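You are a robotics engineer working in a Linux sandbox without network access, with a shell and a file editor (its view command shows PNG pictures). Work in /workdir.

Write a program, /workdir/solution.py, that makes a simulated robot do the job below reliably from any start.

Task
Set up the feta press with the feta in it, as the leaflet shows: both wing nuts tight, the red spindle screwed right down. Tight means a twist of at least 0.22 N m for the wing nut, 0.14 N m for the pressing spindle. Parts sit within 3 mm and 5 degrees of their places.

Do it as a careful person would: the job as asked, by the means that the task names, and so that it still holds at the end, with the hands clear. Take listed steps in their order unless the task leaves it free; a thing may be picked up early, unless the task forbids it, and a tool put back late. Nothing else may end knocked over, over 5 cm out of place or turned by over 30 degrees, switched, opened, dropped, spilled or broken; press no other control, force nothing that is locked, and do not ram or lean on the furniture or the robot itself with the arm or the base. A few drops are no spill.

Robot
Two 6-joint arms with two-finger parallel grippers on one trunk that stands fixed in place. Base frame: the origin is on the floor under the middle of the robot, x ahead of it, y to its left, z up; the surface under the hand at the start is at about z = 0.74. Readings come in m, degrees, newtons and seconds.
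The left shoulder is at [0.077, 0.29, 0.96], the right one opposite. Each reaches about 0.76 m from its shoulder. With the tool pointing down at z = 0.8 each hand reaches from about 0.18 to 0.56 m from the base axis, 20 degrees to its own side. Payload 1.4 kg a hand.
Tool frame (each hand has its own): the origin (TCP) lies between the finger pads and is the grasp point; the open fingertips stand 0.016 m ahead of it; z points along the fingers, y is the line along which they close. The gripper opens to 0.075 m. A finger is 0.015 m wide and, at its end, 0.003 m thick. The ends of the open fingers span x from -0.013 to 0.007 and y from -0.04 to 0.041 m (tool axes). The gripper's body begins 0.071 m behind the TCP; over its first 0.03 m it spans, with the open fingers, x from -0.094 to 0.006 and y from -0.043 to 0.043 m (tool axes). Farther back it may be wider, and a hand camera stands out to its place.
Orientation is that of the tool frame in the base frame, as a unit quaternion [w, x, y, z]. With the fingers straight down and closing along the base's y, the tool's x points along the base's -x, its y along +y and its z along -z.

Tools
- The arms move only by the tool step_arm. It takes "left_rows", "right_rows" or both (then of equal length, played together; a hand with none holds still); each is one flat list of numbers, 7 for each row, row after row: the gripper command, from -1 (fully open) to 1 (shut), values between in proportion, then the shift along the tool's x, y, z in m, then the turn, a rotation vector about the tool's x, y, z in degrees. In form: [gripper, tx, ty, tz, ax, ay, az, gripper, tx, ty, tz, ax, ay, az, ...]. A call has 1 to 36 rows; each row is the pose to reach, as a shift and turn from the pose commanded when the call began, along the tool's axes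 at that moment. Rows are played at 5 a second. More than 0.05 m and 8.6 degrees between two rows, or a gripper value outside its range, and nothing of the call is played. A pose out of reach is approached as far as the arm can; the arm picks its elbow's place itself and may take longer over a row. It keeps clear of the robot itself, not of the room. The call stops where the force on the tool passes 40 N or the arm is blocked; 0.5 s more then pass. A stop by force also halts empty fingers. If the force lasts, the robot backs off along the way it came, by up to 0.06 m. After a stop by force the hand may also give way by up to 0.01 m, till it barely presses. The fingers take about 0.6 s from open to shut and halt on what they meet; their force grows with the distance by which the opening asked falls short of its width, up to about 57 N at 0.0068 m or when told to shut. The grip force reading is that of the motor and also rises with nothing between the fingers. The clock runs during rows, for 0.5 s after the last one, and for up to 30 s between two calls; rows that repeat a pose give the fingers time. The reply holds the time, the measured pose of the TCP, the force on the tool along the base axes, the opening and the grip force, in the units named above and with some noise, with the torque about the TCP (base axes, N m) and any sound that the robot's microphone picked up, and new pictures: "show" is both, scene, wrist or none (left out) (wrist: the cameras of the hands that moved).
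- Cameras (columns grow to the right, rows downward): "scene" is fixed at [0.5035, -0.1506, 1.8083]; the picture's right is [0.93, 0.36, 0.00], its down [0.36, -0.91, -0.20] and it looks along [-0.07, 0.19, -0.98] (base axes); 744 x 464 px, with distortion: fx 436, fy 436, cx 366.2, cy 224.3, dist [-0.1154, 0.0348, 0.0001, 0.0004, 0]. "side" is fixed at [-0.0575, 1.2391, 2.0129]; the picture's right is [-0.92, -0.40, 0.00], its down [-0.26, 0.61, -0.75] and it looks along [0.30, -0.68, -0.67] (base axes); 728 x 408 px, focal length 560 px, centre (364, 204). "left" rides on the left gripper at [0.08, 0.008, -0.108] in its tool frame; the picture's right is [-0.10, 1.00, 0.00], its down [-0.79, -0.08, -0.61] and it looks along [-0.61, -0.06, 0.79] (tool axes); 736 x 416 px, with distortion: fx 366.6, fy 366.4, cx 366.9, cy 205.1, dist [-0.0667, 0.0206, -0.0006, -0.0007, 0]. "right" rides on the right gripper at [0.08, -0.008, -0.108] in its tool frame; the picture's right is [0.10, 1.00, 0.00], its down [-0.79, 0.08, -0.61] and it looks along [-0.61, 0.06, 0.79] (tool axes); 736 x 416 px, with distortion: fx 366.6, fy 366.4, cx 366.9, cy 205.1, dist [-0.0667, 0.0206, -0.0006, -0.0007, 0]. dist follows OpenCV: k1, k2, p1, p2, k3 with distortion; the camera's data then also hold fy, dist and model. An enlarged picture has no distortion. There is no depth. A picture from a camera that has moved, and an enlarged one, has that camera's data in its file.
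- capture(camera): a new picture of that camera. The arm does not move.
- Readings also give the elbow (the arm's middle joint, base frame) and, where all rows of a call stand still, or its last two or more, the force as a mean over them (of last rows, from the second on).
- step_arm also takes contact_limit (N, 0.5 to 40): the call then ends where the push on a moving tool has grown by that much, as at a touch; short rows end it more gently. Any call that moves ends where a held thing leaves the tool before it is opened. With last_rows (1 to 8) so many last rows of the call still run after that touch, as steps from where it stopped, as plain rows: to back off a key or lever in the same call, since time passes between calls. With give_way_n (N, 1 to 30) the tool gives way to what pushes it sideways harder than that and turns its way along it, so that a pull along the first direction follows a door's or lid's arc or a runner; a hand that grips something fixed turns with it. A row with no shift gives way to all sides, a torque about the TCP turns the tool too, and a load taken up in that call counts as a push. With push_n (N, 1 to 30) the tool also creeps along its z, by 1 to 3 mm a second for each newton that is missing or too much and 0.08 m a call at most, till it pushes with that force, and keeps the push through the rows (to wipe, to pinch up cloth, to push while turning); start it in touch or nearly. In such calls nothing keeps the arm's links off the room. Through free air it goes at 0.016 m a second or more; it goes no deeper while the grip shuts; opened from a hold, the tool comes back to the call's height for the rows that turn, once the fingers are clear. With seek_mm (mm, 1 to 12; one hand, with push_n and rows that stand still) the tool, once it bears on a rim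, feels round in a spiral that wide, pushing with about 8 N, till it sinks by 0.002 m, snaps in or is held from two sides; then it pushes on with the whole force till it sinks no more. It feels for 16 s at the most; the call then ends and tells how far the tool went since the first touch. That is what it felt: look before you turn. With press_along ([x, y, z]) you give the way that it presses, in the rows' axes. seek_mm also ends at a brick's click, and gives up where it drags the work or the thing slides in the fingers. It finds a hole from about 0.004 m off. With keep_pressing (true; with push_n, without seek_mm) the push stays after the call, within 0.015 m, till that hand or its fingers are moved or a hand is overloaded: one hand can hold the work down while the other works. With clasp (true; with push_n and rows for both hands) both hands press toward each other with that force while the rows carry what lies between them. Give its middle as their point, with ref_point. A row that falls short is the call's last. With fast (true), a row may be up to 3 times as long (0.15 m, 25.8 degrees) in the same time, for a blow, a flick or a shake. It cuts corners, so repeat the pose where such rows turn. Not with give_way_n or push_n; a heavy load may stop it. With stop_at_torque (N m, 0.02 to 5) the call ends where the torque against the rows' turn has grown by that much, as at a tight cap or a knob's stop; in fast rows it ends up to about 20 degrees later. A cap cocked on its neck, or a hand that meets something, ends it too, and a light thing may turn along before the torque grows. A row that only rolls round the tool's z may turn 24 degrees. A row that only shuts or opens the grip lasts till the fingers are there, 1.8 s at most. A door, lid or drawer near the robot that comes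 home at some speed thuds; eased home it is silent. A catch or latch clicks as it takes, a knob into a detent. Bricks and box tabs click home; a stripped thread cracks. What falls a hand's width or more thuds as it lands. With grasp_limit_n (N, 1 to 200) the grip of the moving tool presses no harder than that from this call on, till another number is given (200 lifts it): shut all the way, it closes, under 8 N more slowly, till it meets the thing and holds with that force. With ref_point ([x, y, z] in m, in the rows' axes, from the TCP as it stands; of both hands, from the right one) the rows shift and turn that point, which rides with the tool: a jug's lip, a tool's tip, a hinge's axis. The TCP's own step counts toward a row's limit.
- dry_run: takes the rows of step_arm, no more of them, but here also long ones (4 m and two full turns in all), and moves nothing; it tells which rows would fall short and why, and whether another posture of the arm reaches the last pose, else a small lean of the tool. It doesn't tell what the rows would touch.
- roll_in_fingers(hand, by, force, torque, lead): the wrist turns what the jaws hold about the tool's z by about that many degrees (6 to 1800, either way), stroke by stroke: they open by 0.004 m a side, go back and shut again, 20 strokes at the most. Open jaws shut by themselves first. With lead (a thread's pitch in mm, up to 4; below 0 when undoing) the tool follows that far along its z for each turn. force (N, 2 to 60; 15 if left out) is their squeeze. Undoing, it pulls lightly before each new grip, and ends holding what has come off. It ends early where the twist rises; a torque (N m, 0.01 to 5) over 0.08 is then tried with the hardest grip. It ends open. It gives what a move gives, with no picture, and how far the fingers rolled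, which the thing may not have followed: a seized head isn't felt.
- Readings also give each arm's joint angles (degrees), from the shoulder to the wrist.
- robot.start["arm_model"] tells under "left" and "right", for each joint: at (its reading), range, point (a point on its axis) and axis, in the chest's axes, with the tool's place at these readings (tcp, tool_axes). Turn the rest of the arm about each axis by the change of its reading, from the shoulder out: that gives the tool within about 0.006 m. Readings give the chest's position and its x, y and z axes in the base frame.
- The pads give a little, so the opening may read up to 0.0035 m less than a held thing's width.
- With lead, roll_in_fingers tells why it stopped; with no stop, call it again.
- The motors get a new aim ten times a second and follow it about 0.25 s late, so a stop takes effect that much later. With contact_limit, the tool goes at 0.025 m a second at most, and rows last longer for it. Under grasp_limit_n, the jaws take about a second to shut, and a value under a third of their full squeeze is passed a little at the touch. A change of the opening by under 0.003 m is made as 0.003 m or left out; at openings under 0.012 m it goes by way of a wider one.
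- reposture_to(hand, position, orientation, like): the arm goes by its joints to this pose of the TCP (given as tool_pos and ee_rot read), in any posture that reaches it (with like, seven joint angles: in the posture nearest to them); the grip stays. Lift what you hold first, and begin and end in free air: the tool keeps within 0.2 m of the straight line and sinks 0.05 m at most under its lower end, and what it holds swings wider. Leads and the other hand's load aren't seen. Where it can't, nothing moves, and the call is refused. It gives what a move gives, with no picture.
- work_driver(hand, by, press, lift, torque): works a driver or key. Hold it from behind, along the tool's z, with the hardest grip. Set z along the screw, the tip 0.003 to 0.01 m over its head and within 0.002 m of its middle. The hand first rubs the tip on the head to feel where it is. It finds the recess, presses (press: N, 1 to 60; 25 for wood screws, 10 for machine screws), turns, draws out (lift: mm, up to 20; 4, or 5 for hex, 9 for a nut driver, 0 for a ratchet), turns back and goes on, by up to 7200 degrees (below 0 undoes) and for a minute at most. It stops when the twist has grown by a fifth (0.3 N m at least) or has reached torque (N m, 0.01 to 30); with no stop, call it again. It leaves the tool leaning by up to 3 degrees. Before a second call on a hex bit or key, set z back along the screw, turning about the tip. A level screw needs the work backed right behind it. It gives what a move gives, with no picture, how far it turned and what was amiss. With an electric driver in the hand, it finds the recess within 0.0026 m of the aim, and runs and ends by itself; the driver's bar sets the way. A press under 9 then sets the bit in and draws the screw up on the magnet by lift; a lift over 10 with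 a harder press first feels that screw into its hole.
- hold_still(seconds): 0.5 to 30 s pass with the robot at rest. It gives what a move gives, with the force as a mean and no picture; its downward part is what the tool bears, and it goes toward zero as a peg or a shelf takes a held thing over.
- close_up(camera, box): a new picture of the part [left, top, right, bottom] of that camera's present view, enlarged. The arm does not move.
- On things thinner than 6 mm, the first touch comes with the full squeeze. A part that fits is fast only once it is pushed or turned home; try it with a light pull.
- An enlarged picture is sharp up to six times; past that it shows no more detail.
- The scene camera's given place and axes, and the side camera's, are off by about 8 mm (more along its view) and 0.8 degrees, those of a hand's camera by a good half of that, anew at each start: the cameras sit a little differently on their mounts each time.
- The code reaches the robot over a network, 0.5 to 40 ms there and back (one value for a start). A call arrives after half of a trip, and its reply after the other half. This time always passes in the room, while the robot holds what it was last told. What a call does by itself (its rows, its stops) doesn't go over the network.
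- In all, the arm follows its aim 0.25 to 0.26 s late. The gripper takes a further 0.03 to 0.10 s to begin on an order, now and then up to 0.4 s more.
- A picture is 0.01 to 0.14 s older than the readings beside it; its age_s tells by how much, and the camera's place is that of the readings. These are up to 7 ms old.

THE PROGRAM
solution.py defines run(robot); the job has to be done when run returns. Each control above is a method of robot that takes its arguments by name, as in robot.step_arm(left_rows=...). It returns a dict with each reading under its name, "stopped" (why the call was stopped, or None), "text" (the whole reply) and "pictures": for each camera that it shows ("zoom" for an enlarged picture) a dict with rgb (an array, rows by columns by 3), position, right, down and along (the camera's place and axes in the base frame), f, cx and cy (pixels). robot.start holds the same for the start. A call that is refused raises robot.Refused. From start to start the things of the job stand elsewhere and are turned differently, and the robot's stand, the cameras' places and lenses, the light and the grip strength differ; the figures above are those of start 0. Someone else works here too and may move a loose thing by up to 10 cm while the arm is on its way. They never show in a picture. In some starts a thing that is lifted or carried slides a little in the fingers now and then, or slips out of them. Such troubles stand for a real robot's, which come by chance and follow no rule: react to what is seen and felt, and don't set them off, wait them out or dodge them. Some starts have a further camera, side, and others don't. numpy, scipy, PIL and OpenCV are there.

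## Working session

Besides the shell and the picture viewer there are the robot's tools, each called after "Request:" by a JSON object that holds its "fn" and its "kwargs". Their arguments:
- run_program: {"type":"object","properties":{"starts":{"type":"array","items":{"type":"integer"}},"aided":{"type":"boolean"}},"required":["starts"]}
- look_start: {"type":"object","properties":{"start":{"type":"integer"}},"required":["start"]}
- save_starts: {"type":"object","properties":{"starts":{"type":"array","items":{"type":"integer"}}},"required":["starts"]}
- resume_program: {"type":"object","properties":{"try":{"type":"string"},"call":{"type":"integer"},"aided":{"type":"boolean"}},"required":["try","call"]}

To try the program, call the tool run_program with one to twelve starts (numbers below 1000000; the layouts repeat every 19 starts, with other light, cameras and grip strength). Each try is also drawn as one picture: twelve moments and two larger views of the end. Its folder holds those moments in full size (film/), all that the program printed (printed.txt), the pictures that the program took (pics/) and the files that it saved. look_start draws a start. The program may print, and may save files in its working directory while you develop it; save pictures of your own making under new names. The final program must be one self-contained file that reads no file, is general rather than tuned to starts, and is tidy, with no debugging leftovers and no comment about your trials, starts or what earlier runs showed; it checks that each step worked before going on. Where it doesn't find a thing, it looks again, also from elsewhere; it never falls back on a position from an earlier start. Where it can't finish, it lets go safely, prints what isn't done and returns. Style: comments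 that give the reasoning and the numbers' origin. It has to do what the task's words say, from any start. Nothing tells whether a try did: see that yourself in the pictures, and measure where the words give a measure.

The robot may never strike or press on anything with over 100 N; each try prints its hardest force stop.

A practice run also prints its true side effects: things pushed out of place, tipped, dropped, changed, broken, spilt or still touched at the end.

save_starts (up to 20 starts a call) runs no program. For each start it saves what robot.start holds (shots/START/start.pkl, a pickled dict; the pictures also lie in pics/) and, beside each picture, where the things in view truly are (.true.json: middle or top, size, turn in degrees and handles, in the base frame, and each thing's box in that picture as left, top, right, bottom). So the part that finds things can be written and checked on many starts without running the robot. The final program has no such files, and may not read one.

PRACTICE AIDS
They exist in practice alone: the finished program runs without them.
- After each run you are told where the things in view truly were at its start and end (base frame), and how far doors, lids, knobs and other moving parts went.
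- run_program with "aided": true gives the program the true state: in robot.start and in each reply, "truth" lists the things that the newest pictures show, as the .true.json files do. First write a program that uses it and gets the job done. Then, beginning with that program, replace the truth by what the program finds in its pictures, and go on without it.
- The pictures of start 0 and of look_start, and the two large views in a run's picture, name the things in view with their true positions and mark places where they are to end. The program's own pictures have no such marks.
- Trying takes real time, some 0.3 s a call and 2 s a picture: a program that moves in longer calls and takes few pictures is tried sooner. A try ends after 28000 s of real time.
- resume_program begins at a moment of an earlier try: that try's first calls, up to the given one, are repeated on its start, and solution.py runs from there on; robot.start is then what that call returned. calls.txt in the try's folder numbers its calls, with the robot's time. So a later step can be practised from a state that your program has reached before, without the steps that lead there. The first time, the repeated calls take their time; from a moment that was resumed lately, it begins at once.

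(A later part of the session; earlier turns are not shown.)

```bash
cd /workdir/dev/src; cat p70_rig.py
```

```text
# --------------------------------------------------------------------------------------
# Moving and looking
# --------------------------------------------------------------------------------------
class Trouble(Exception):
    """A step didn't work out as planned; it is worth another try."""


class Lost(Trouble):
    """A thing isn't where it was believed to be."""

    def __init__(self, thing, why="isn't where it was"):
        super().__init__(f"the {thing.kind} {why}")
        self.thing = thing


class Blocked(Trouble):
    """The arm has met something where there should be nothing."""


STRIDE, SWING = 0.04, 7.5 * DEG  # the most for one row: a little under what step_arm allows
SHORT = "a row fell short"  # which ends a call without counting as a stop
# Out of the scene camera's way; with a load, still over the table.
PARKED = {hand: joints(hand, pose((0.1, 0.55 * s, 1.0), rot(Z, 80 * s) @ DOWN)) for hand, s in zip(HANDS, (1, -1))}
ASIDE = {hand: joints(hand, pose((0.4, 0.42 * s, 0.95), rot(Z, 30 * s) @ DOWN)) for hand, s in zip(HANDS, (1, -1))}
LANDMARKS = ("base", "green board", "tray", "drain", "mould", "feta", "plate", "tube", "bar", "spindle")
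# By how much a thing on the table may have moved: hardly, or noticeably.
STILL, NUDGED, PUSHED = spread(0, 0), spread((0.7, 0.7, 0.05), (0.03, 0.03, 0.5)), spread((10, 10, 0.5), (0.5, 0.5, 12))
SCREWED = spread((0.3, 0.3, 2), (0.5, 0.5, 15))  # a part on its thread may not have followed the fingers


def rows_apart(A, B):
    d = gap(A, B)
    return max(np.linalg.norm(d[:3]) / STRIDE, np.linalg.norm(d[3:]) / SWING)


class Rig:
    def __init__(self, robot):
        self.robot, self.world = robot, World(robot.start)
        self.arms = list(self.world.arms.values())
        self.lenses = {hand: Picture(robot.start["pictures"][hand]) for hand in HANDS}

    def call(self, control, **arguments):
        try:
            reply = getattr(self.robot, control)(**arguments)
        except self.robot.Refused as refusal:
            raise Trouble(f"{control} was refused: {refusal}") from refusal
        for arm in self.arms:
            if arm.hand + "_tool_pos" in reply:
                arm.note(reply)
        return reply

    def play(self, arm, readings, **options):
        """Leads the tool through poses, given as they should read; tells whether it was stopped. The rows
        count from the reading, not from the last command: what the arm trails by then cancels, and a stop
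        leaves nothing to track."""
        while True:
            rows, last, turn = [], arm.read, np.zeros(3)
            while readings and len(rows) < 36 * 7:
                n = max(int(np.ceil(rows_apart(last, readings[0]) / (3 if options.get("fast") else 1) - 0.05)), 1)
                last = nudge(last, gap(last, readings[0]) / n)
                readings = readings[n == 1:]
                step = inv(arm.read) @ last
                short = rotvec(step[:3, :3]) / DEG
                turn = min(short, short - 360 * unit(short), key=lambda v: np.linalg.norm(v - turn))  # on past 180 degrees
                rows += [arm.grip, *step[:3, 3], *turn]
            arm.asked = last
            stopped = self.call("step_arm", **{arm.hand + "_rows": [float(v) for v in rows]}, **options)["stopped"]
            if arm.held and (arm.width < max(0.3 * arm.pinch, arm.pinch - 7 * MM) or "left the tool" in (stopped or "")):
                raise Lost(arm.held, "has slipped")
            if not stopped and rows_apart(arm.read, last) > 0.7:
                return SHORT
            if stopped or not readings:
                return stopped

    def move(self, arm, T, **options):
        """In a straight line to the true pose T."""
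        return self.play(arm, [forward(arm.hand, arm.aim(T))[0]] * 2, **options)

    def steer(self, arm, T, within=MM):
        """The same in free air. Friction leaves the tool off at random, by some 0.7 mm sideways and 1 mm in
        height, so it is tried again while it is off by more than within, or twice that in height."""
        for k in range(4):
            if self.move(arm, T) not in (None, SHORT) or (k and np.linalg.norm(gap(arm.T, T)[:3]) > 8 * MM):
                raise Blocked("the arm was stopped on its way")
            if np.linalg.norm(gap(arm.T, T) * [1, 1, 0.5, 0.04, 0.04, 0.04]) < within:
                break

    def feel(self, arm, T, limit):
        """To T or to a touch; tells whether it touched. Friction may feign a touch, but a true one stops a second try as well."""
        for k in range(6):
            before = arm.T
            if not self.move(arm, T, contact_limit=limit):
                return False
            if k and np.linalg.norm(gap(before, arm.T)[:3]) < 2 * MM:
                break
        return True

    def jaws(self, arm, width, **options):
        arm.grip = float(np.clip(1 - 2 * width / OPEN, -1, 1))
        self.play(arm, [arm.read], **options)

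    def route(self, arm, goal):
        """Tool readings on the way to the joint readings goal: up, across by the joints, and down again, no
        higher than it takes to keep 15 mm clear. An empty hand also keeps above the rods' height, in case
        something has been moved; a load is carried low, in case it slips."""
        def climb(q, level):
            T = forward(arm.hand, q)[0]
            ups = np.linspace(0, max(level - T[2, 3], 0), 6)[1:]
            low, high = np.minimum(LOWEST, q), np.maximum(HIGHEST, q)
            tools = [attainable(arm.hand, shifted(T, up * Z), functools.partial(joints, arm.hand)) if up else T for up in ups]
            return [q, *joints(arm.hand, np.array(tools), low[2]).clip(low, high)]

        load = apply(arm.held.local, arm.held.shape.cloud) if arm.held else np.zeros((1, 3))
        far = np.linalg.norm(forward(arm.hand, goal)[0][:3, 3] - arm.read[:3, 3]) > 0.08
        relief, bent, best = Relief(self.world), arm.bent(goal), None
        for level, draw_in in itertools.product(np.arange(0.91 if far and not arm.held else 0.79, 1.12, 0.03), (0, 25)):
            rise, fall = climb(arm.q, level), climb(goal, level)[::-1]
            halfway = ((rise[-1] + fall[0]) / 2 + draw_in * np.array([0, -1, 0.5, 0, 0, 0])).clip(LOWEST, HIGHEST)
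            corners = rise + [halfway] + fall
            path = [q for a, b in zip(corners, corners[1:]) for q in np.linspace(a, b, int(np.abs(b - a).max() / 2.5) + 2)[1:]]
            chains = [forward(arm.hand, q + bent) for q in path]
            tools = np.array([shifted(chain[0], arm.errors[12:15]) for chain in chains])
            wrists = np.array([chain[1][3:5] for chain in chains]) - 45 * MM * Z
            lack = np.max([relief.gripper_lack(tools, arm.width, level=2), relief.lack(wrists, 2),
                           relief.lack(load @ tools[:, :3, :3].transpose(0, 2, 1) + tools[:, None, :3, 3], 2)], 0)
            lengths = np.linalg.norm(np.diff(tools[:, :3, 3], axis=0), axis=1)
            sideways = np.linalg.norm(np.diff(tools[:, :2], axis=0) * [0.1, 0.1, 0.1, 1], axis=(1, 2))
            risk = float(np.maximum(lack[1:] + 6 * MM, 0) @ sideways)
            cost = lengths.sum() + 1e4 * risk
            if best is None or cost < best[0]:
                best = cost, path, (rise[-1], fall[0])
            if not risk:
                break
        _, path, corners = best
        readings, last = [], arm.read
        poses = [forward(arm.hand, q)[0] for q in path]
        for q, T, following in zip(path, poses, poses[1:] + [None]):
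            at_corner = any(np.allclose(q, corner) for corner in corners) and rows_apart(last, T) > 0.05
            if following is None or at_corner or rows_apart(last, following) > 1:
                readings += [T] * (1 + at_corner)  # the arm trails, and would cut the corner
                last = T
        return readings + [last]

    def fly(self, arm, goal):
        for _ in range(3):
            stopped = self.play(arm, self.route(arm, goal))
            if not stopped:
                break
            if stopped != SHORT:
                raise Blocked("the arm was stopped on its way")

    def park(self, arm):
        goal = (ASIDE if arm.held else PARKED)[arm.hand]
        if np.abs(arm.q - goal).max() > 10:
            self.fly(arm, goal)

    def travel(self, arm, T):
        """To the true pose T, or as near to it as the arm gets at that height. One arm works at a time."""
        self.park(self.arms[arm is self.arms[0]])
        reading = forward(arm.hand, arm.aim(attainable(arm.hand, T, arm.aims)))[0]
        self.fly(arm, joints(arm.hand, reading, LOWEST[2]).clip(LOWEST, HIGHEST))

    def measure(self, thing, picture, camera, *slacks, mover=None):
        """Fits the thing in the picture. True: seen and taken in. False: not there. None: out of sight.
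        slacks: by how much it, or the mover that it rides on, may have moved, likeliest first; a later one
        has to fit clearly better."""
        world, mover, best = self.world, mover or thing, None
        blockers, lever = world.blockers(thing, camera), about(thing.T[:3, 3] - mover.T[:3, 3])
        for k, slack in enumerate(slacks or [STILL]):
            cov = 2 * (world.doubt(thing, camera) + lever @ slack @ lever.T)  # wide, since the filter tends to be too sure
            fit = Fit(picture, camera.T, thing.shape, thing.T, cov, blockers)
            if not fit.in_view:
                return None
            merit = fit.support + 0.4 * fit.tint - (0.05 + 3 / len(fit.sight.edge)) * k  # few edges are easily fitted by chance
            if convincing(thing.kind, fit, 0.06 if k else -0.06, 0.35) and (best is None or merit > best[0]):
                best = merit, fit, slack
        if best is None:
            return False
        world.loosen(mover, best[2])
        world.accept(thing, camera, best[1])
        return True

    def snap(self, arm):
        return Picture(self.call("capture", camera=arm.hand)["pictures"][arm.hand])

    def enlarged(self, picture, camera, points, most=4):
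        """A close-up of the part of the picture that shows these points."""
        u = picture.project(apply(inv(camera.T), points))
        low, high = u.min(0) - 25, u.max(0) + 25
        size = picture.size * np.clip(((high - low) / picture.size).max(), 1 / most, 1)
        corner = np.clip((low + high - size) / 2, 0, picture.size - size)
        box = [int(v) for v in np.r_[corner, corner + size]]
        return Picture(self.call("close_up", camera=camera.kind, box=box)["pictures"]["zoom"])

    def share(self, thing, picture, camera):
        """How much of a thing's edges the picture should show."""
        return Sight(picture, camera.T, thing.shape, thing.T, self.world.blockers(thing, camera)).share

    def get_bearings(self, arm, picture, skip=None):
        """Measures whatever large things the picture shows and the filter isn't sure of, largest first."""
        for thing in sorted(self.world.all(*LANDMARKS), key=lambda t: LANDMARKS.index(t.kind)):
            unsure = np.trace(self.world.doubt(thing, arm.camera)[:3, :3]) > (1.5 * MM) ** 2
            if unsure and thing not in (skip, arm.held) and np.linalg.norm(thing.T[:3, 3] - arm.T[:3, 3]) < 0.4:
                if self.share(thing, picture, arm.camera) > 0.45:
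                    self.measure(thing, picture, arm.camera)

    def witnesses(self, picture, camera, skip=None):
        """The base and what is on it, each with how well the picture should show it, best first."""
        base = self.world.base
        members = [t for t in self.world.things if base in (t, t.parent) and t is not skip and t.kind not in ("nut", "feta")]
        worth = [self.share(t, picture, camera) * np.sqrt(t.shape.radius / base.shape.radius) * (0.5 if t.kind == "tray" else 1) for t in members]
        return sorted(zip(worth, members), key=lambda pair: -pair[0])

    def check_press(self, picture, camera, skip=None):
        """Measures the base and what is on it. Whatever is seen first tells whether it has moved."""
        base, witnesses = self.world.base, self.witnesses(picture, camera, skip)
        for k, (worth, thing) in enumerate(witnesses[:3]):
            if worth > 0.1 and self.measure(thing, picture, camera, NUDGED, PUSHED, mover=base):
                for worth, other in witnesses[k + 1:]:
                    if worth > 0.07:
                        self.measure(other, picture, camera)
                return
        if witnesses[0][0] > 0.2:
            raise Lost(base)

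    def lookout(self, arm, T):
        """A tool pose at the height of T and near it, from which the camera sees the press past the load."""
        now, relief, best = arm.T, Relief(self.world), (-np.inf, T)
        for aside in np.vstack([0 * Z, ring(0.06, 0, n=8), ring(0.12, 0, n=8)]):
            arm.T = attainable(arm.hand, shifted(T, aside), arm.aims)  # for a moment, to see what would hide what
            lack = max(relief.gripper_lack(arm.T[None], arm.width, level=2)[0], relief.lack(apply(arm.held.T, arm.held.shape.cloud), 2))
            if leeway(arm.aims(arm.T)) > 0 and lack < 0:
                worth = min(self.witnesses(self.lenses[arm.hand], arm.camera)[0][0], 0.35) - np.linalg.norm(aside)
                best = max(best, (worth, arm.T), key=lambda pair: pair[0])
        arm.T = now
        return best[1]

    def viewpoint(self, arm, point, distance, roll=0):
        """A tool pose from which the hand's camera sees the point beyond its fingertips, from as nearly
        above as may be, with the wrist about at the given roll."""
        mount = arm.camera.local
        seen = apply(mount, distance * unit(np.array([0, -0.2, 1])))
        turns = [rot(Z, yaw) @ DOWN @ rot(Y, lean) for yaw in range(0, 360, 15) for lean in range(-45, 46, 15)]
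        tools = np.array([pose(point - R @ seen, R) for R in turns])
        q, slant = arm.aims(tools), np.arccos(unit((tools @ mount)[:, :3, 3] - point)[:, 2]) / DEG
        cost = np.abs(q[:, 4]) / 60 + np.abs(q[:, 5] - roll) / 30 + (slant / 50) ** 2 + np.maximum(8 - leeway(q), 0)
        cost += 500 * np.maximum(Relief(self.world).gripper_lack(tools, arm.width, level=2) + 30 * MM, 0)
        return tools[cost.argmin()]


# --------------------------------------------------------------------------------------
# Surveying the table
# --------------------------------------------------------------------------------------
LYING = spread((15, 15, 0.15), (0.08, 0.08, 5))  # a thing as first found
PERCHED = spread((0, 0, 3), (8, 8, 0))  # and beyond that, one that has fallen onto the press


class Surveyor(Rig):
    def calibrate(self, arm):
        """The fingers tell how the camera is mounted; the base, seen from two sides, how the arm errs."""
        world, base = self.world, self.world.base
        fingers = Thing(world, "jaws", np.eye(4), spread(0.15, 0.2), arm)
        for roll in (-35, 35):
            self.travel(arm, self.viewpoint(arm, apply(base.T, 30 * MM * Z), 0.32, roll))
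            picture = self.snap(arm)
            fingers.shape = jaws_shape(arm.width)
            fit = Fit(picture, arm.camera.T, fingers.shape, fingers.T, world.doubt(fingers, arm.camera), [(RAIL, arm.T, MM)])
            if fit.support > 0.4:
                world.accept(fingers, arm.camera, fit)
            if not self.measure(base, picture, arm.camera):
                raise Lost(base)
            self.get_bearings(arm, picture)

    def overview(self):
        """The table as the scene camera sees it with both arms aside: whole, and three times enlarged."""
        for arm in self.arms:
            self.park(arm)
        whole = Picture(self.call("capture", camera="scene")["pictures"]["scene"])
        x0, x1, y0, y1 = WORKPLACE
        grid = np.array(list(itertools.product(np.linspace(x0, x1, 12), np.linspace(y0, y1, 24), [TABLE + 0.02])))
        u = whole.project(apply(inv(self.world.scene.T), grid))
        size = whole.size // 3
        low, high = np.clip([u.min(0), u.max(0) - size], 0, whole.size - size)
        shots = []
        for corner in itertools.product(*[np.linspace(a, b, int((b - a) / (0.92 * s)) + 2).astype(int) for a, b, s in zip(low, high, size)]):
            if ((u > corner) & (u < corner + size)).all(1).any():
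                shots.append(self.call("close_up", camera="scene", box=[int(v) for v in (*corner, *(corner + size))])["pictures"]["zoom"])
        return whole, mosaic(shots)

    def discover(self, thing, picture, camera, area=None, rests=None, on=None):
        """Puts a thing, with whatever rides on it, at the most convincing fit of its kind in the picture.
        on: what it has fallen onto, if that isn't the table."""
        world, kind, before = self.world, thing.kind, (thing.T, list(self.world.things))
        group = world.group(thing)
        world.things = others = [t for t in world.things if t not in group]
        area = area or (max(WORKPLACE[0], world.edge - 0.02), *WORKPLACE[1:])
        for fit in scan(world, picture, camera, kind, area, rests, *([Relief(world).tops, PERCHED] if on else [])):
            twin = any(np.linalg.norm(apply(t.T, t.shape.middle) - apply(fit.T, t.shape.middle)) < 15 * MM for t in world.all(kind))
            if group[1:] or (convincing(kind, fit, fluke(fit) + 0.08 * bool(on)) and not twin):  # the press is full of edges
                T, doubt = (fit.T, PERCHED) if on else world.settle(kind, level(fit.T, kind))
                if group[1:] and T[:3, 0] @ before[0][:3, 0] < 0:  # the base looks the same from both ends
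                    T = T @ pose(R=rot(Z, 180))
                world.reset(thing, T, LYING + doubt, on)
                world.things = others + group
                if self.measure(thing, picture, camera, STILL, spread(2, 6)):
                    return True
                world.things = others
        world.reset(thing, before[0], LYING)
        world.things = before[1]
        return False

    def look_for(self, thing, point):
        """Looks for a thing round a point, with the camera of the hand on that side."""
        (x, y), arm = point[:2], self.world.arms["left" if point[1] > 0 else "right"]
        if arm.held:
            return False
        self.travel(arm, self.viewpoint(arm, np.array([x, y, TABLE]), 0.36))
        picture = self.snap(arm)
        self.get_bearings(arm, picture)
        return self.discover(thing, picture, arm.camera, (x - 0.16, x + 0.16, y - 0.16, y + 0.16))

    def search(self, thing, near):
        """Looks near the point first, then all over the workplace."""
        places = np.array(list(itertools.product((0.3, 0.5), np.arange(-0.35, 0.6, 0.225), [TABLE]))) + max(self.world.edge - 0.2, 0) * X
        return any(self.look_for(thing, point) for point in [near, *sorted(places, key=lambda p: np.linalg.norm(p - near))])

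    def take_stock(self, skip=None):
        """Checks on all loose things from above, and returns that picture. What isn't there is struck off."""
        world = self.world
        _, picture = self.overview()
        if skip is not world.base and skip in world.things:
            world.things.remove(skip)
        gone = [t for t in world.all("green board", *PINCHES)
                if t.parent is None and t is not skip and self.measure(t, picture, world.scene, STILL, PUSHED) is False]
        world.things = [t for t in world.things if t not in gone or t is world.base]
        for thing in gone:
            self.discover(thing, picture, world.scene)
        return picture

    def fixture(self, kind, part):
        """Notes the peg, cradles or holder that a part hides as yet. What is learnt about its place goes for them too."""
        self.world.things.append(Thing(self.world, kind, np.eye(4), spread(0.5, 0.5), part))
        self.world.attach(self.world.things[-1], None, STILL)

    def survey(self):
        """Finds everything that the scene camera shows. Returns all parts, found or not."""
        world = self.world
        whole, picture = self.overview()
        world.things, sought = [], []

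        def find(kind, area=None, where=picture):
            sought.append(Thing(world, kind, pose((0.4, 0, TABLE)), LYING))
            return sought[-1] if self.discover(sought[-1], where, world.scene, area, RESTS[kind][:1 if kind == "tube" else 2]) else None

        world.base = find("base") or sought[0]
        if not world.things and not self.search(world.base, world.base.T[:3, 3]):
            raise Trouble("the base isn't to be found")
        x, y = world.base.T[:2, 3]
        world.edge = find_edge(whole, world.scene.T, x - 0.12) or x - 0.2
        find("leaflet", (x + 0.15, x + 0.45, y - 0.3, y + 0.3), whole)
        find("green board", (x - 0.15, x + 0.12, y - 0.5, y + 0.5))
        # The white board hardly stands out from the table, but the tubes on its pegs tell where it is:
        # these are 100 mm apart and 95 mm from its middle, on the side away from the base.
        board = Thing(world, "white board", np.eye(4), LYING)
        fits = [fit for fit in scan(world, picture, world.scene, "tube", WORKPLACE, RESTS["tube"][:1], lambda places: TABLE + BOARD)
                if convincing("tube", fit)]
        for a, b in itertools.combinations([fit.T[:3, 3] for fit in fits], 2):
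            if abs(np.linalg.norm(a - b) - 0.1) < 8 * MM:
                out = unit(np.cross(a - b, Z)) * np.sign(np.cross(a - b, Z) @ (a - world.base.T[:3, 3]))
                board.local = pose(np.r_[((a + b) / 2 - 0.095 * out)[:2], TABLE], np.c_[out, np.cross(Z, out), Z])
                world.reset(board, board.local, spread((3, 3, 0.15), (0.08, 0.08, 1.5)))
                world.things.append(board)
                self.measure(board, picture, world.scene)
                break
        else:
            find("white board", (x - 0.15, x + 0.12, y - 0.5, y + 0.5))
        for kind in ("bar", "drain", "mould", "plate", "tube", "tube", "spindle", "tray", "feta", "nut", "nut"):
            find(kind)
        for part in world.all("tube", "bar", "spindle"):
            if part.T[2, 2] > 0.9:
                self.fixture({"tube": "peg", "bar": "cradle", "spindle": "holder"}[part.kind], part)
            elif part.kind == "spindle":
                x, y = part.T[:2, 3]
                find("holder", (x - 0.12, x + 0.12, y - 0.12, y + 0.12))
        return [thing for thing in sought if thing.kind in PINCHES]
```

```bash
cd /workdir/dev/src; cat p80_handle.py p82_drag.py
```

```text
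# --------------------------------------------------------------------------------------
# Taking and putting
# --------------------------------------------------------------------------------------
def in_fingers(arm, thing, mm, degrees):
    """A covariance of nudges of a thing, given about the TCP and along the tool's axes."""
    A = about(thing.T[:3, 3] - arm.T[:3, 3]) @ turned(arm.T[:3, :3])
    return A @ spread(mm, degrees) @ A.T


def misfit(thing, seat):
    """How far a thing lies from its seat: sideways, upward, and in degrees."""
    d = gap(seat.T, thing.T)
    turn = angle_between(seat.T[:3, 2], thing.T[:3, 2]) if thing.kind == "tube" else np.linalg.norm(d[3:]) / DEG
    return np.linalg.norm(d[:2]), d[2], turn


def stray(thing, T):
    """How far the worst of a thing's corners lies beside where it would be at T."""
    return np.linalg.norm((apply(thing.T, thing.shape.points) - apply(T, thing.shape.points))[:, :2], axis=1).max()


def sits(thing, seat):
    aside, above, turn = misfit(thing, seat)
    if thing.kind == "feta":  # too little of it shows in the mould to measure it, but lying flat it is 14 mm under the rim
        return aside < seat.within and apply(inv(seat.T) @ thing.T, thing.shape.points)[:, 2].max() < seat.entry - 5 * MM
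    return aside < seat.within and above < 2.5 * MM and turn < 4


def on_thread(thing):
    """Whether this is a nut that stands on a rod, or the spindle in its bush."""
    if thing.kind not in THREADS or getattr(thing.parent, "kind", None) != "base":
        return False
    x, y, z = thing.local[:3, 3]
    return np.hypot(abs(x) - ROD_X * (thing.kind == "nut"), y) < 3 * MM and z < THREADS[thing.kind].mouth + MM and thing.local[2, 2] > 0.99


# Where a part doesn't go in as aimed, it is tried once more, and then a little to each side.
ASIDES = np.vstack([0 * Z, 0 * Z, ring(1.8 * MM, 0, n=4)])
# Each of these has up to 2.5 mm of play on the one below; left to chance, that would add up to too much.
CENTRED = ("tray", "drain", "mould")
# These give way in the fingers, unfelt, where they meet a rim; so their way down is watched.
WATCHED = CENTRED + ("feta",)


class Hands(Surveyor):
    def look_at(self, arm, thing, *slacks, picture=None):
        """Measures the thing with the arm's camera, enlarged if it is small in the picture."""
        picture = picture or self.snap(arm)
        self.get_bearings(arm, picture, thing)
        seen = self.measure(thing, picture, arm.camera, *slacks)
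        points = apply(thing.T, thing.shape.points)
        if seen is not None and (np.ptp(picture.project(apply(inv(arm.camera.T), points)), axis=0) < 0.45 * picture.size).all():
            seen = self.measure(thing, self.enlarged(picture, arm.camera, points), arm.camera, *([] if seen else slacks)) or seen
        return seen

    def inspect(self, thing):
        """A close look, from the hand on its side."""
        arm = self.world.arms["left" if thing.T[1, 3] > 0 else "right"]
        self.travel(arm, self.viewpoint(arm, apply(thing.T, thing.shape.middle), 0.24))
        if not self.look_at(arm, thing, spread(2, 2), PUSHED + spread(4, 5)):
            raise Lost(thing)

    def approach(self, arm, thing, grasp, width):
        """Brings the open fingers round the thing, looking again as they get near."""
        def tool(back):
            return moved(thing.T @ grasp, back=back)

        def room(by):
            return way_in(Relief(self.world, self.world.group(thing)), tool(0)[None], opened(width, by))[0]

        def look():
            picture = self.snap(arm)
            if base in (thing, thing.parent):
                self.check_press(picture, arm.camera, thing if thing.parent else None)
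            slacks = (STILL, SCREWED) if on_thread(thing) else (NUDGED, PUSHED + spread(0, 4))
            if thing is not base and not self.look_at(arm, thing, *slacks, picture=picture):
                raise Lost(thing)
            if room(NARROW) > 3 * MM or leeway(arm.aim(tool(0))) < -2:
                raise Trouble(f"the {thing.kind} lies otherwise than planned")

        base, above = self.world.base, moved(tool(BACK_OFF), up=35 * MM)
        self.travel(arm, moved(above, up=max(Relief(self.world).gripper_lack(above[None], arm.width)[0], 0)))
        look()
        self.jaws(arm, opened(width, NARROW if room(WIDE) > 0 else WIDE), grasp_limit_n=200)  # a limit would slow them
        self.steer(arm, tool(25 * MM), 1.5 * MM)
        look()
        self.steer(arm, tool(20 * MM))
        if self.feel(arm, tool(0), 5) and np.linalg.norm(gap(arm.T, tool(0))[:3]) > 2.5 * MM:
            self.move(arm, tool(BACK_OFF))
            raise Trouble(f"the fingers met something on their way to the {thing.kind}")
        self.steer(arm, tool(0))

    def grip(self, arm, thing, width, force):
        """The pads give, so the opening may read 3.5 mm less than the width."""
        self.jaws(arm, 0, grasp_limit_n=force)
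        if not max(width - 5 * MM, 0.4 * MM) < arm.width < width + 3 * MM:
            self.let_go(arm, width)
            raise Trouble(f"the fingers missed the {thing.kind}")

    def take(self, arm, thing, grasp, width, lift=LIFT):
        thing.tried.append(grasp)
        self.approach(arm, thing, grasp, width)
        if thing.kind == "nut":
            if thing.T[2, 2] < 0.5:  # it has rolled onto a wing, which only tips on the ground can catch
                self.feel(arm, moved(arm.T, up=-7 * MM), 3)
            self.grip(arm, thing, width, 7)  # slowly at first: a wing that slips at speed would flick it away
        self.grip(arm, thing, width, SQUEEZE.get(thing.kind, 60))
        # The pads have centred the thing and set it square between them.
        off = gap(np.eye(4), inv(arm.T) @ thing.T @ grasp) * [1, 0, 1, 0, 1, 0]
        self.world.reset(thing, arm.T @ nudge(np.eye(4), off) @ inv(grasp), in_fingers(arm, thing, (0.8, 0.5, 0.8), (1, 1.5, 1)), arm)
        arm.held, arm.pinch = thing, arm.width
        self.move(arm, moved(arm.T, up=lift))
        self.check_hold(arm)

    def check_hold(self, arm, picture=None):
        """Measures how the load sits in the fingers, where it may have slid or turned."""
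        thing = arm.held
        firm, slid = in_fingers(arm, thing, 0.3, 0.4), in_fingers(arm, thing, (4, 1, 4), (8 if thing.kind == "nut" else 3, 12, 3))
        if not self.look_at(arm, thing, firm, slid, picture=picture):
            raise Lost(thing, "isn't in the fingers as it was")

    def let_go(self, arm, width):
        """Opens the jaws no wider than needed, and backs off."""
        arm.held = None
        self.jaws(arm, opened(width, NARROW))
        self.move(arm, moved(arm.T, back=BACK_OFF))

    def lower(self, arm, by, limit):
        """Straight down by so much, or to a touch; tells whether it touched."""
        return self.move(arm, moved(arm.T, up=-by), contact_limit=limit)

    def seek(self, arm):
        """Feels round for the way down, for a load that bears on a rim."""
        self.play(arm, [arm.read] * 2, push_n=4, seek_mm=4, press_along=[float(v) for v in -arm.read[2, :3]])

    def hover(self, arm, seat):
        """Carries the load to just above where it enters its seat."""
        def tool(up):
            return moved(seat.T @ inv(arm.held.local), up=up)

        self.travel(arm, self.lookout(arm, tool(seat.clear)) if seat.on else tool(seat.clear))
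        self.check_aim(arm, seat)
        if min(leeway(arm.aim(tool(up))) for up in (0, seat.entry + HOVER)) < -2:
            raise Trouble(f"the place of the {arm.held.kind} is out of reach")
        if np.linalg.norm(gap(arm.T, tool(0))[:2]) > 8 * MM:
            self.travel(arm, tool(seat.clear))
            self.check_aim(arm, seat)
        if np.linalg.norm(gap(arm.T, tool(0))[:2]) > 12 * MM:
            raise Trouble(f"the place of the {arm.held.kind} isn't to be reached from above")

    def check_aim(self, arm, seat):
        picture = self.snap(arm)
        if seat.on:
            self.check_press(picture, arm.camera)
        self.check_hold(arm, picture)

    def line_up(self, arm, seat, up, aside=0 * Z):
        """Steers and looks till the load is seen to hang true, so high above its seat. The readings alone
        won't do: after each move the hand is up to 2 mm from where they say."""
        for k in range(4):
            self.steer(arm, shifted(seat.T @ inv(arm.held.local), aside + up * Z), 0.5 * MM)
            self.check_aim(arm, seat)
            if stray(arm.held, shifted(seat.T, aside)) < (1 + k / 4) * MM:
                break

    def drop_height(self, arm, seat, spare=0.0):
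        """How far above its seat the load has to be let go, for the fingers to have room."""
        tool = seat.T @ inv(arm.held.local)
        return np.clip(way_in(Relief(self.world), tool[None], opened(arm.pinch, NARROW))[0] + spare, 0, seat.fall)

    def set_down(self, arm, seat):
        """Puts the load on the table."""
        fall = self.drop_height(arm, seat)
        self.steer(arm, moved(seat.T @ inv(arm.held.local), up=fall + 4 * MM), 2 * MM)
        self.lower(arm, misfit(arm.held, seat)[1] - max(fall, 0.5 * MM), 3)

    def stir(self, thing):
        """Putting this in may have shifted the parts that lie loose on the base."""
        for rider in self.world.all(*CENTRED, "plate"):
            if rider.parent is self.world.base and thing.kind in WATCHED + ("plate",):
                self.world.loosen(rider, spread((0.8, 0.8, 0), (0, 0, 0.4)))

    def sink(self, arm, seat, height):
        """Lowers the load to this height above its seat; tells whether it has got there."""
        thing, beyond = arm.held, 0 if height else 1.5 * MM
        soft, watched = thing.kind == "feta", thing.kind in WATCHED

        def left():
            return misfit(thing, seat)[1] - height

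        def on_rim():
            return abs(misfit(thing, seat)[1] - seat.entry) < 3.5 * MM

        self.lower(arm, left() + beyond, 3 if soft else 4)
        if on_rim() and not watched:
            self.seek(arm)
        if left() > 2.5 * MM and not on_rim():  # friction, in the guides or in the joints
            self.lower(arm, left() + beyond, 4 if soft else 8)
        self.stir(thing)
        if watched:
            self.check_aim(arm, seat)
        return left() < (4 if soft else 2.5) * MM and (not watched or misfit(thing, seat)[2] < (2 if soft else 3))

    def insert(self, arm, seat):
        """Lowers the load into its seat on the press, or as near as the fingers can follow it. The feta is
        checked once it is just inside, and let go high: fingertips that open under the rim would shift the mould."""
        world, thing, soft = self.world, arm.held, arm.held.kind == "feta"
        fall = self.drop_height(arm, seat, 5 * MM * soft)
        for aside in ASIDES:
            self.line_up(arm, seat, seat.entry + HOVER, aside)
            if all(self.sink(arm, seat, height) for height in [seat.entry - 9 * MM] * soft + [fall]):
                break
            above = misfit(thing, seat)[1]
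            if above < seat.entry - 6 * MM and thing.kind not in WATCHED:  # it found the way in, but jammed: next time straight from there
                world.loosen(world.base, spread((1.5, 1.5, 0), (0, 0, 0.3)))
                world.tie(thing, seat.on, seat.T, spread((0.6, 0.6, 1000), 90))
            self.move(arm, moved(arm.T, up=max(seat.entry + 2 * HOVER - above, HOVER)))
            self.check_aim(arm, seat)
        else:
            raise Trouble(f"the {thing.kind} doesn't go down into its place")
        if thing.kind in CENTRED and stray(thing, seat.T) > 1.2 * MM:
            self.move(arm, moved(arm.T, up=2.5 * MM))
            self.line_up(arm, seat, fall + 1.5 * MM)

    def release(self, arm, seat):
        """Lets go, and looks where the load has come to rest."""
        world, thing = self.world, arm.held
        if seat.on:
            self.stir(thing)
            world.reset(thing, seat.T, spread(3, 2) if thing.kind == "feta" else spread((1, 1, 0.5), (0.4, 0.4, 1)), world.base)
        else:
            ends = shifted(seat.ends, gap(seat.T, thing.T)[:3] * [1, 1, 0])
            world.attach(thing, None, spread((1.5, 1.5, 1), (1, 1, 3)))
            thing.local = ends
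        self.let_go(arm, arm.pinch)
        picture = self.snap(arm)
        if seat.on:
            self.check_press(picture, arm.camera, thing)
        if self.look_at(arm, thing, STILL, spread(6, 14 if thing.kind in ("nut", "feta") else 6), picture=picture) is False:  # those may roll
            raise Lost(thing, "isn't where it was put")
        thing.tried.pop()

    def fetch(self, thing, seats):
        """Brings a thing above one of the seats, with new grips on the way if need be. Returns the arm and that seat."""
        known = []
        for _ in range(10):
            leg = next_leg(self.world, thing, seats, known)
            if leg is None and not isinstance(thing.parent, Arm):
                self.inspect(thing)
                leg = next_leg(self.world, thing, seats)
            if leg is None:
                raise Lost(thing, "can't be brought to its place from where it seems to be")
            arm, grasp, width, seat = leg
            known = [] if seat in seats or arm.held else [seat]
            if not arm.held:
                self.take(arm, thing, grasp, width)
                continue
            self.hover(arm, seat)
            if seat in seats:
                return arm, seat
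            self.set_down(arm, seat)
            self.release(arm, seat)
        raise Trouble(f"no grip on the {thing.kind} would do")

    def shed(self, arm):
        """Sets down whatever is in the fingers on a free place, feeling for the table."""
        thing = arm.held
        self.call("hold_still", seconds=2)  # after a slip, the fingers take their time to shut
        if arm.width > max(0.3 * arm.pinch, MM):
            arm.pinch = 0.0
            seats = free_seats(self.world, Relief(self.world), thing, [arm.T[:3, 3]], 100)
            costs = [strain(arm, (seat.T @ inv(thing.local))[None], 60 * MM)[0] for seat in seats]
            if np.isfinite(costs).any():
                self.travel(arm, moved(seats[np.argmin(costs)].T @ inv(thing.local), up=60 * MM))
            self.feel(arm, moved(arm.T, up=TABLE - arm.T[2, 3]), 4)
        self.world.attach(thing, None, STILL)
        lack = Relief(self.world, [thing]).lack(apply(thing.T, thing.shape.cloud), 0)
        thing.local = shifted(thing.T, min(lack, 0) * Z)  # as if fallen straight down
        self.let_go(arm, OPEN)


# --------------------------------------------------------------------------------------
# Dragging the base within reach
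# --------------------------------------------------------------------------------------
# A hand can give a nut half a turn up to 0.44 m from its swing axis, and with a slight lean up to 0.475 m.
EASY_REACH, FULL_REACH = 0.42, 0.46
SKID = 0.11  # torque over force of the base's friction, in m, as its turn under a sideways pull shows
LEGS, STEPS = 2, 6  # a pull has two straight legs, since a thing led by one point can't go sideways at once
FOOTPRINT = np.array([x + 1j * y for x in np.linspace(-110, 110, 9) for y in np.linspace(-62.5, 62.5, 5) if abs(x) > 100 or abs(y) > 60]) * MM


def flat(T):
    """Place and heading on the table, each as a complex number."""
    return complex(*T[:2, 3]), unit(T[:2, 0]) @ [1, 1j]


def stretch(place, heading):
    """How far the less handy of the rods is from the swing axis nearer to it."""
    return np.max([np.min([abs(place + side * ROD_X * heading - complex(*hip[:2])) for hip in HIP.values()], 0) for side in (1, -1)], 0)


def trail(T, side, pulls):
    """Places and headings that the base goes through, for each row of pulls on one of its rods."""
    place, heading = flat(T)
    rod, heading, track = place + side * ROD_X * heading, np.full(len(pulls), heading), []
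    for step in np.repeat(pulls / STEPS, STEPS, axis=1).T:
        rod = rod + step
        heading = heading * np.exp(1j * side * ROD_X * (step / heading).imag / (SKID ** 2 + ROD_X ** 2))
        track.append([rod - side * ROD_X * heading, heading])
    return np.transpose(track, (1, 2, 0))


def best_pull(world, relief, side):
    """The cost and the base's poses of the shortest pull that brings both rods well within reach. The base
    keeps 10 mm from the boards and overhangs the table by 20 mm at most."""
    free = (relief.height < TABLE + 3 * MM).astype("u1")
    room = relief.CELL * (cv2.distanceTransform(free, cv2.DIST_L2, 5) - cv2.distanceTransform(1 - free, cv2.DIST_L2, 5))

    def crowding(places, headings):
        outline = places[..., None] + headings[..., None] * FOOTPRINT
        gaps = np.minimum(room.take(relief.cells(np.stack([outline.real, outline.imag], -1))) - 10 * MM, outline.real - world.edge + 20 * MM)
        return np.maximum(-gaps.min(-1), 0)

    rng, T = np.random.default_rng(), world.base.T
    now, pulls = crowding(*np.array(flat(T))[:, None]), np.zeros((1, LEGS))
    for scatter in (0.08, 0.03, 0.01):
        pulls = pulls[rng.integers(len(pulls), size=4000)] + scatter * rng.normal(size=(4000, LEGS, 2)) @ [1, 1j]
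        places, headings = trail(T, side, pulls)
        crowded, turned_by = crowding(places, headings), np.angle(headings[:, -1] / flat(T)[1])
        costs = ((np.maximum(stretch(places[:, -1], headings[:, -1]) - EASY_REACH, 0) / 0.015) ** 2 + np.abs(pulls).sum(1) / 0.1 + (turned_by / (30 * DEG)) ** 2
                 + (np.maximum(crowded.max(1) - now, 0) / (4 * MM)) ** 2 + crowded[:, -1] / (10 * MM))
        best, pulls = costs.argmin(), pulls[np.argsort(costs)[:40]]
    return costs[best], [pose((p.real, p.imag, T[2, 3]), rot(Z, np.angle(h) / DEG)) for p, h in zip(places[best], headings[best])]


def plan_drag(world):
    """The arm, grasp and width, and the base's poses, for the best pull, or for as much of it as one grip can do.
    The fingers take a rod, or the tube on it, low enough for the press not to tip."""
    base, *riders = group = world.group(world.base)
    relief, plans = Relief(world, group), []
    cloud = np.vstack([base.shape.cloud] + [apply(t.local, t.shape.cloud) for t in riders])
    for side in (1, -1):
        cost, poses = best_pull(world, relief, side)
        grasps, widths, _ = (column[side * grasps_of("base")[0][:, 0, 3] > 0] for column in grasps_of("base"))
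        if any(t.kind == "tube" and side * t.local[0, 3] > 0 for t in riders):
            widths = np.full(len(grasps), PINCHES["tube"][0][2] * MM)
        for arm in world.arms.values():
            if not arm.held:
                costs = np.maximum.accumulate([take_costs(arm, relief, T @ grasps, widths, cost) for T in [base.T] + poses[1::2]])
                plans += [(costs[n, k] + 0.6 * (len(poses) - 2 * n), arm, grasps[k], widths[k], poses[:2 * n]) for n, k in np.argwhere(np.isfinite(costs)) if n > 1]
    for _, arm, grasp, width, poses in sorted(plans, key=lambda plan: plan[0]):
        if all(clears(moved(grasp, back=back), width + WIDE, cloud, 2 * MM) for back in (0, BACK_OFF / 2, BACK_OFF)):
            return arm, grasp, width, poses
    raise Trouble("no hand can take hold of the base")


class Hauler(Hands):
    def drag(self):
        world, base = self.world, self.world.base
        arm, grasp, width, poses = plan_drag(world)
        planned = base.T
        if stretch(*flat(poses[-1])) > stretch(*flat(planned)) - 4 * MM and len(poses) == LEGS * STEPS:
            return  # it stands as well as it can
        self.approach(arm, base, grasp, width)
        if np.linalg.norm(gap(planned, base.T) * [1, 1, 0, 0, 0, 0.1]) > 8 * MM:
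            self.move(arm, moved(arm.T, back=BACK_OFF))
            return
        self.grip(arm, base, width, SQUEEZE["base"])
        wound = np.zeros(6)  # the soft arm trails its command by up to 30 mm, and would spring on when it lets go
        for T in poses:
            if self.move(arm, T @ grasp, contact_limit=20) not in (None, SHORT):
                wound *= 0
                break
            wound += gap(arm.read, arm.asked)
        self.play(arm, [nudge(arm.read, -wound)] * 2)
        rod = about(T[:3, 3] - (T @ grasp)[:3, 3])
        world.reset(base, shifted(T, gap(T @ grasp, arm.T)[:3] * [1, 1, 0]), rod @ spread((3, 3, 0.15), (0.08, 0.08, 8)) @ rod.T)
        self.let_go(arm, width + NARROW)
        self.look_over_press(arm)

    def look_over_press(self, arm, roll=0, skip=None):
        self.travel(arm, self.viewpoint(arm, apply(self.world.base.T, 50 * MM * Z), 0.3, roll))
        picture = self.snap(arm)
        self.check_press(picture, arm.camera, skip)
        return picture

    def bring_within_reach(self):
        for _ in range(4):
            if stretch(*flat(self.world.base.T)) < FULL_REACH:
                break
            self.drag()
```

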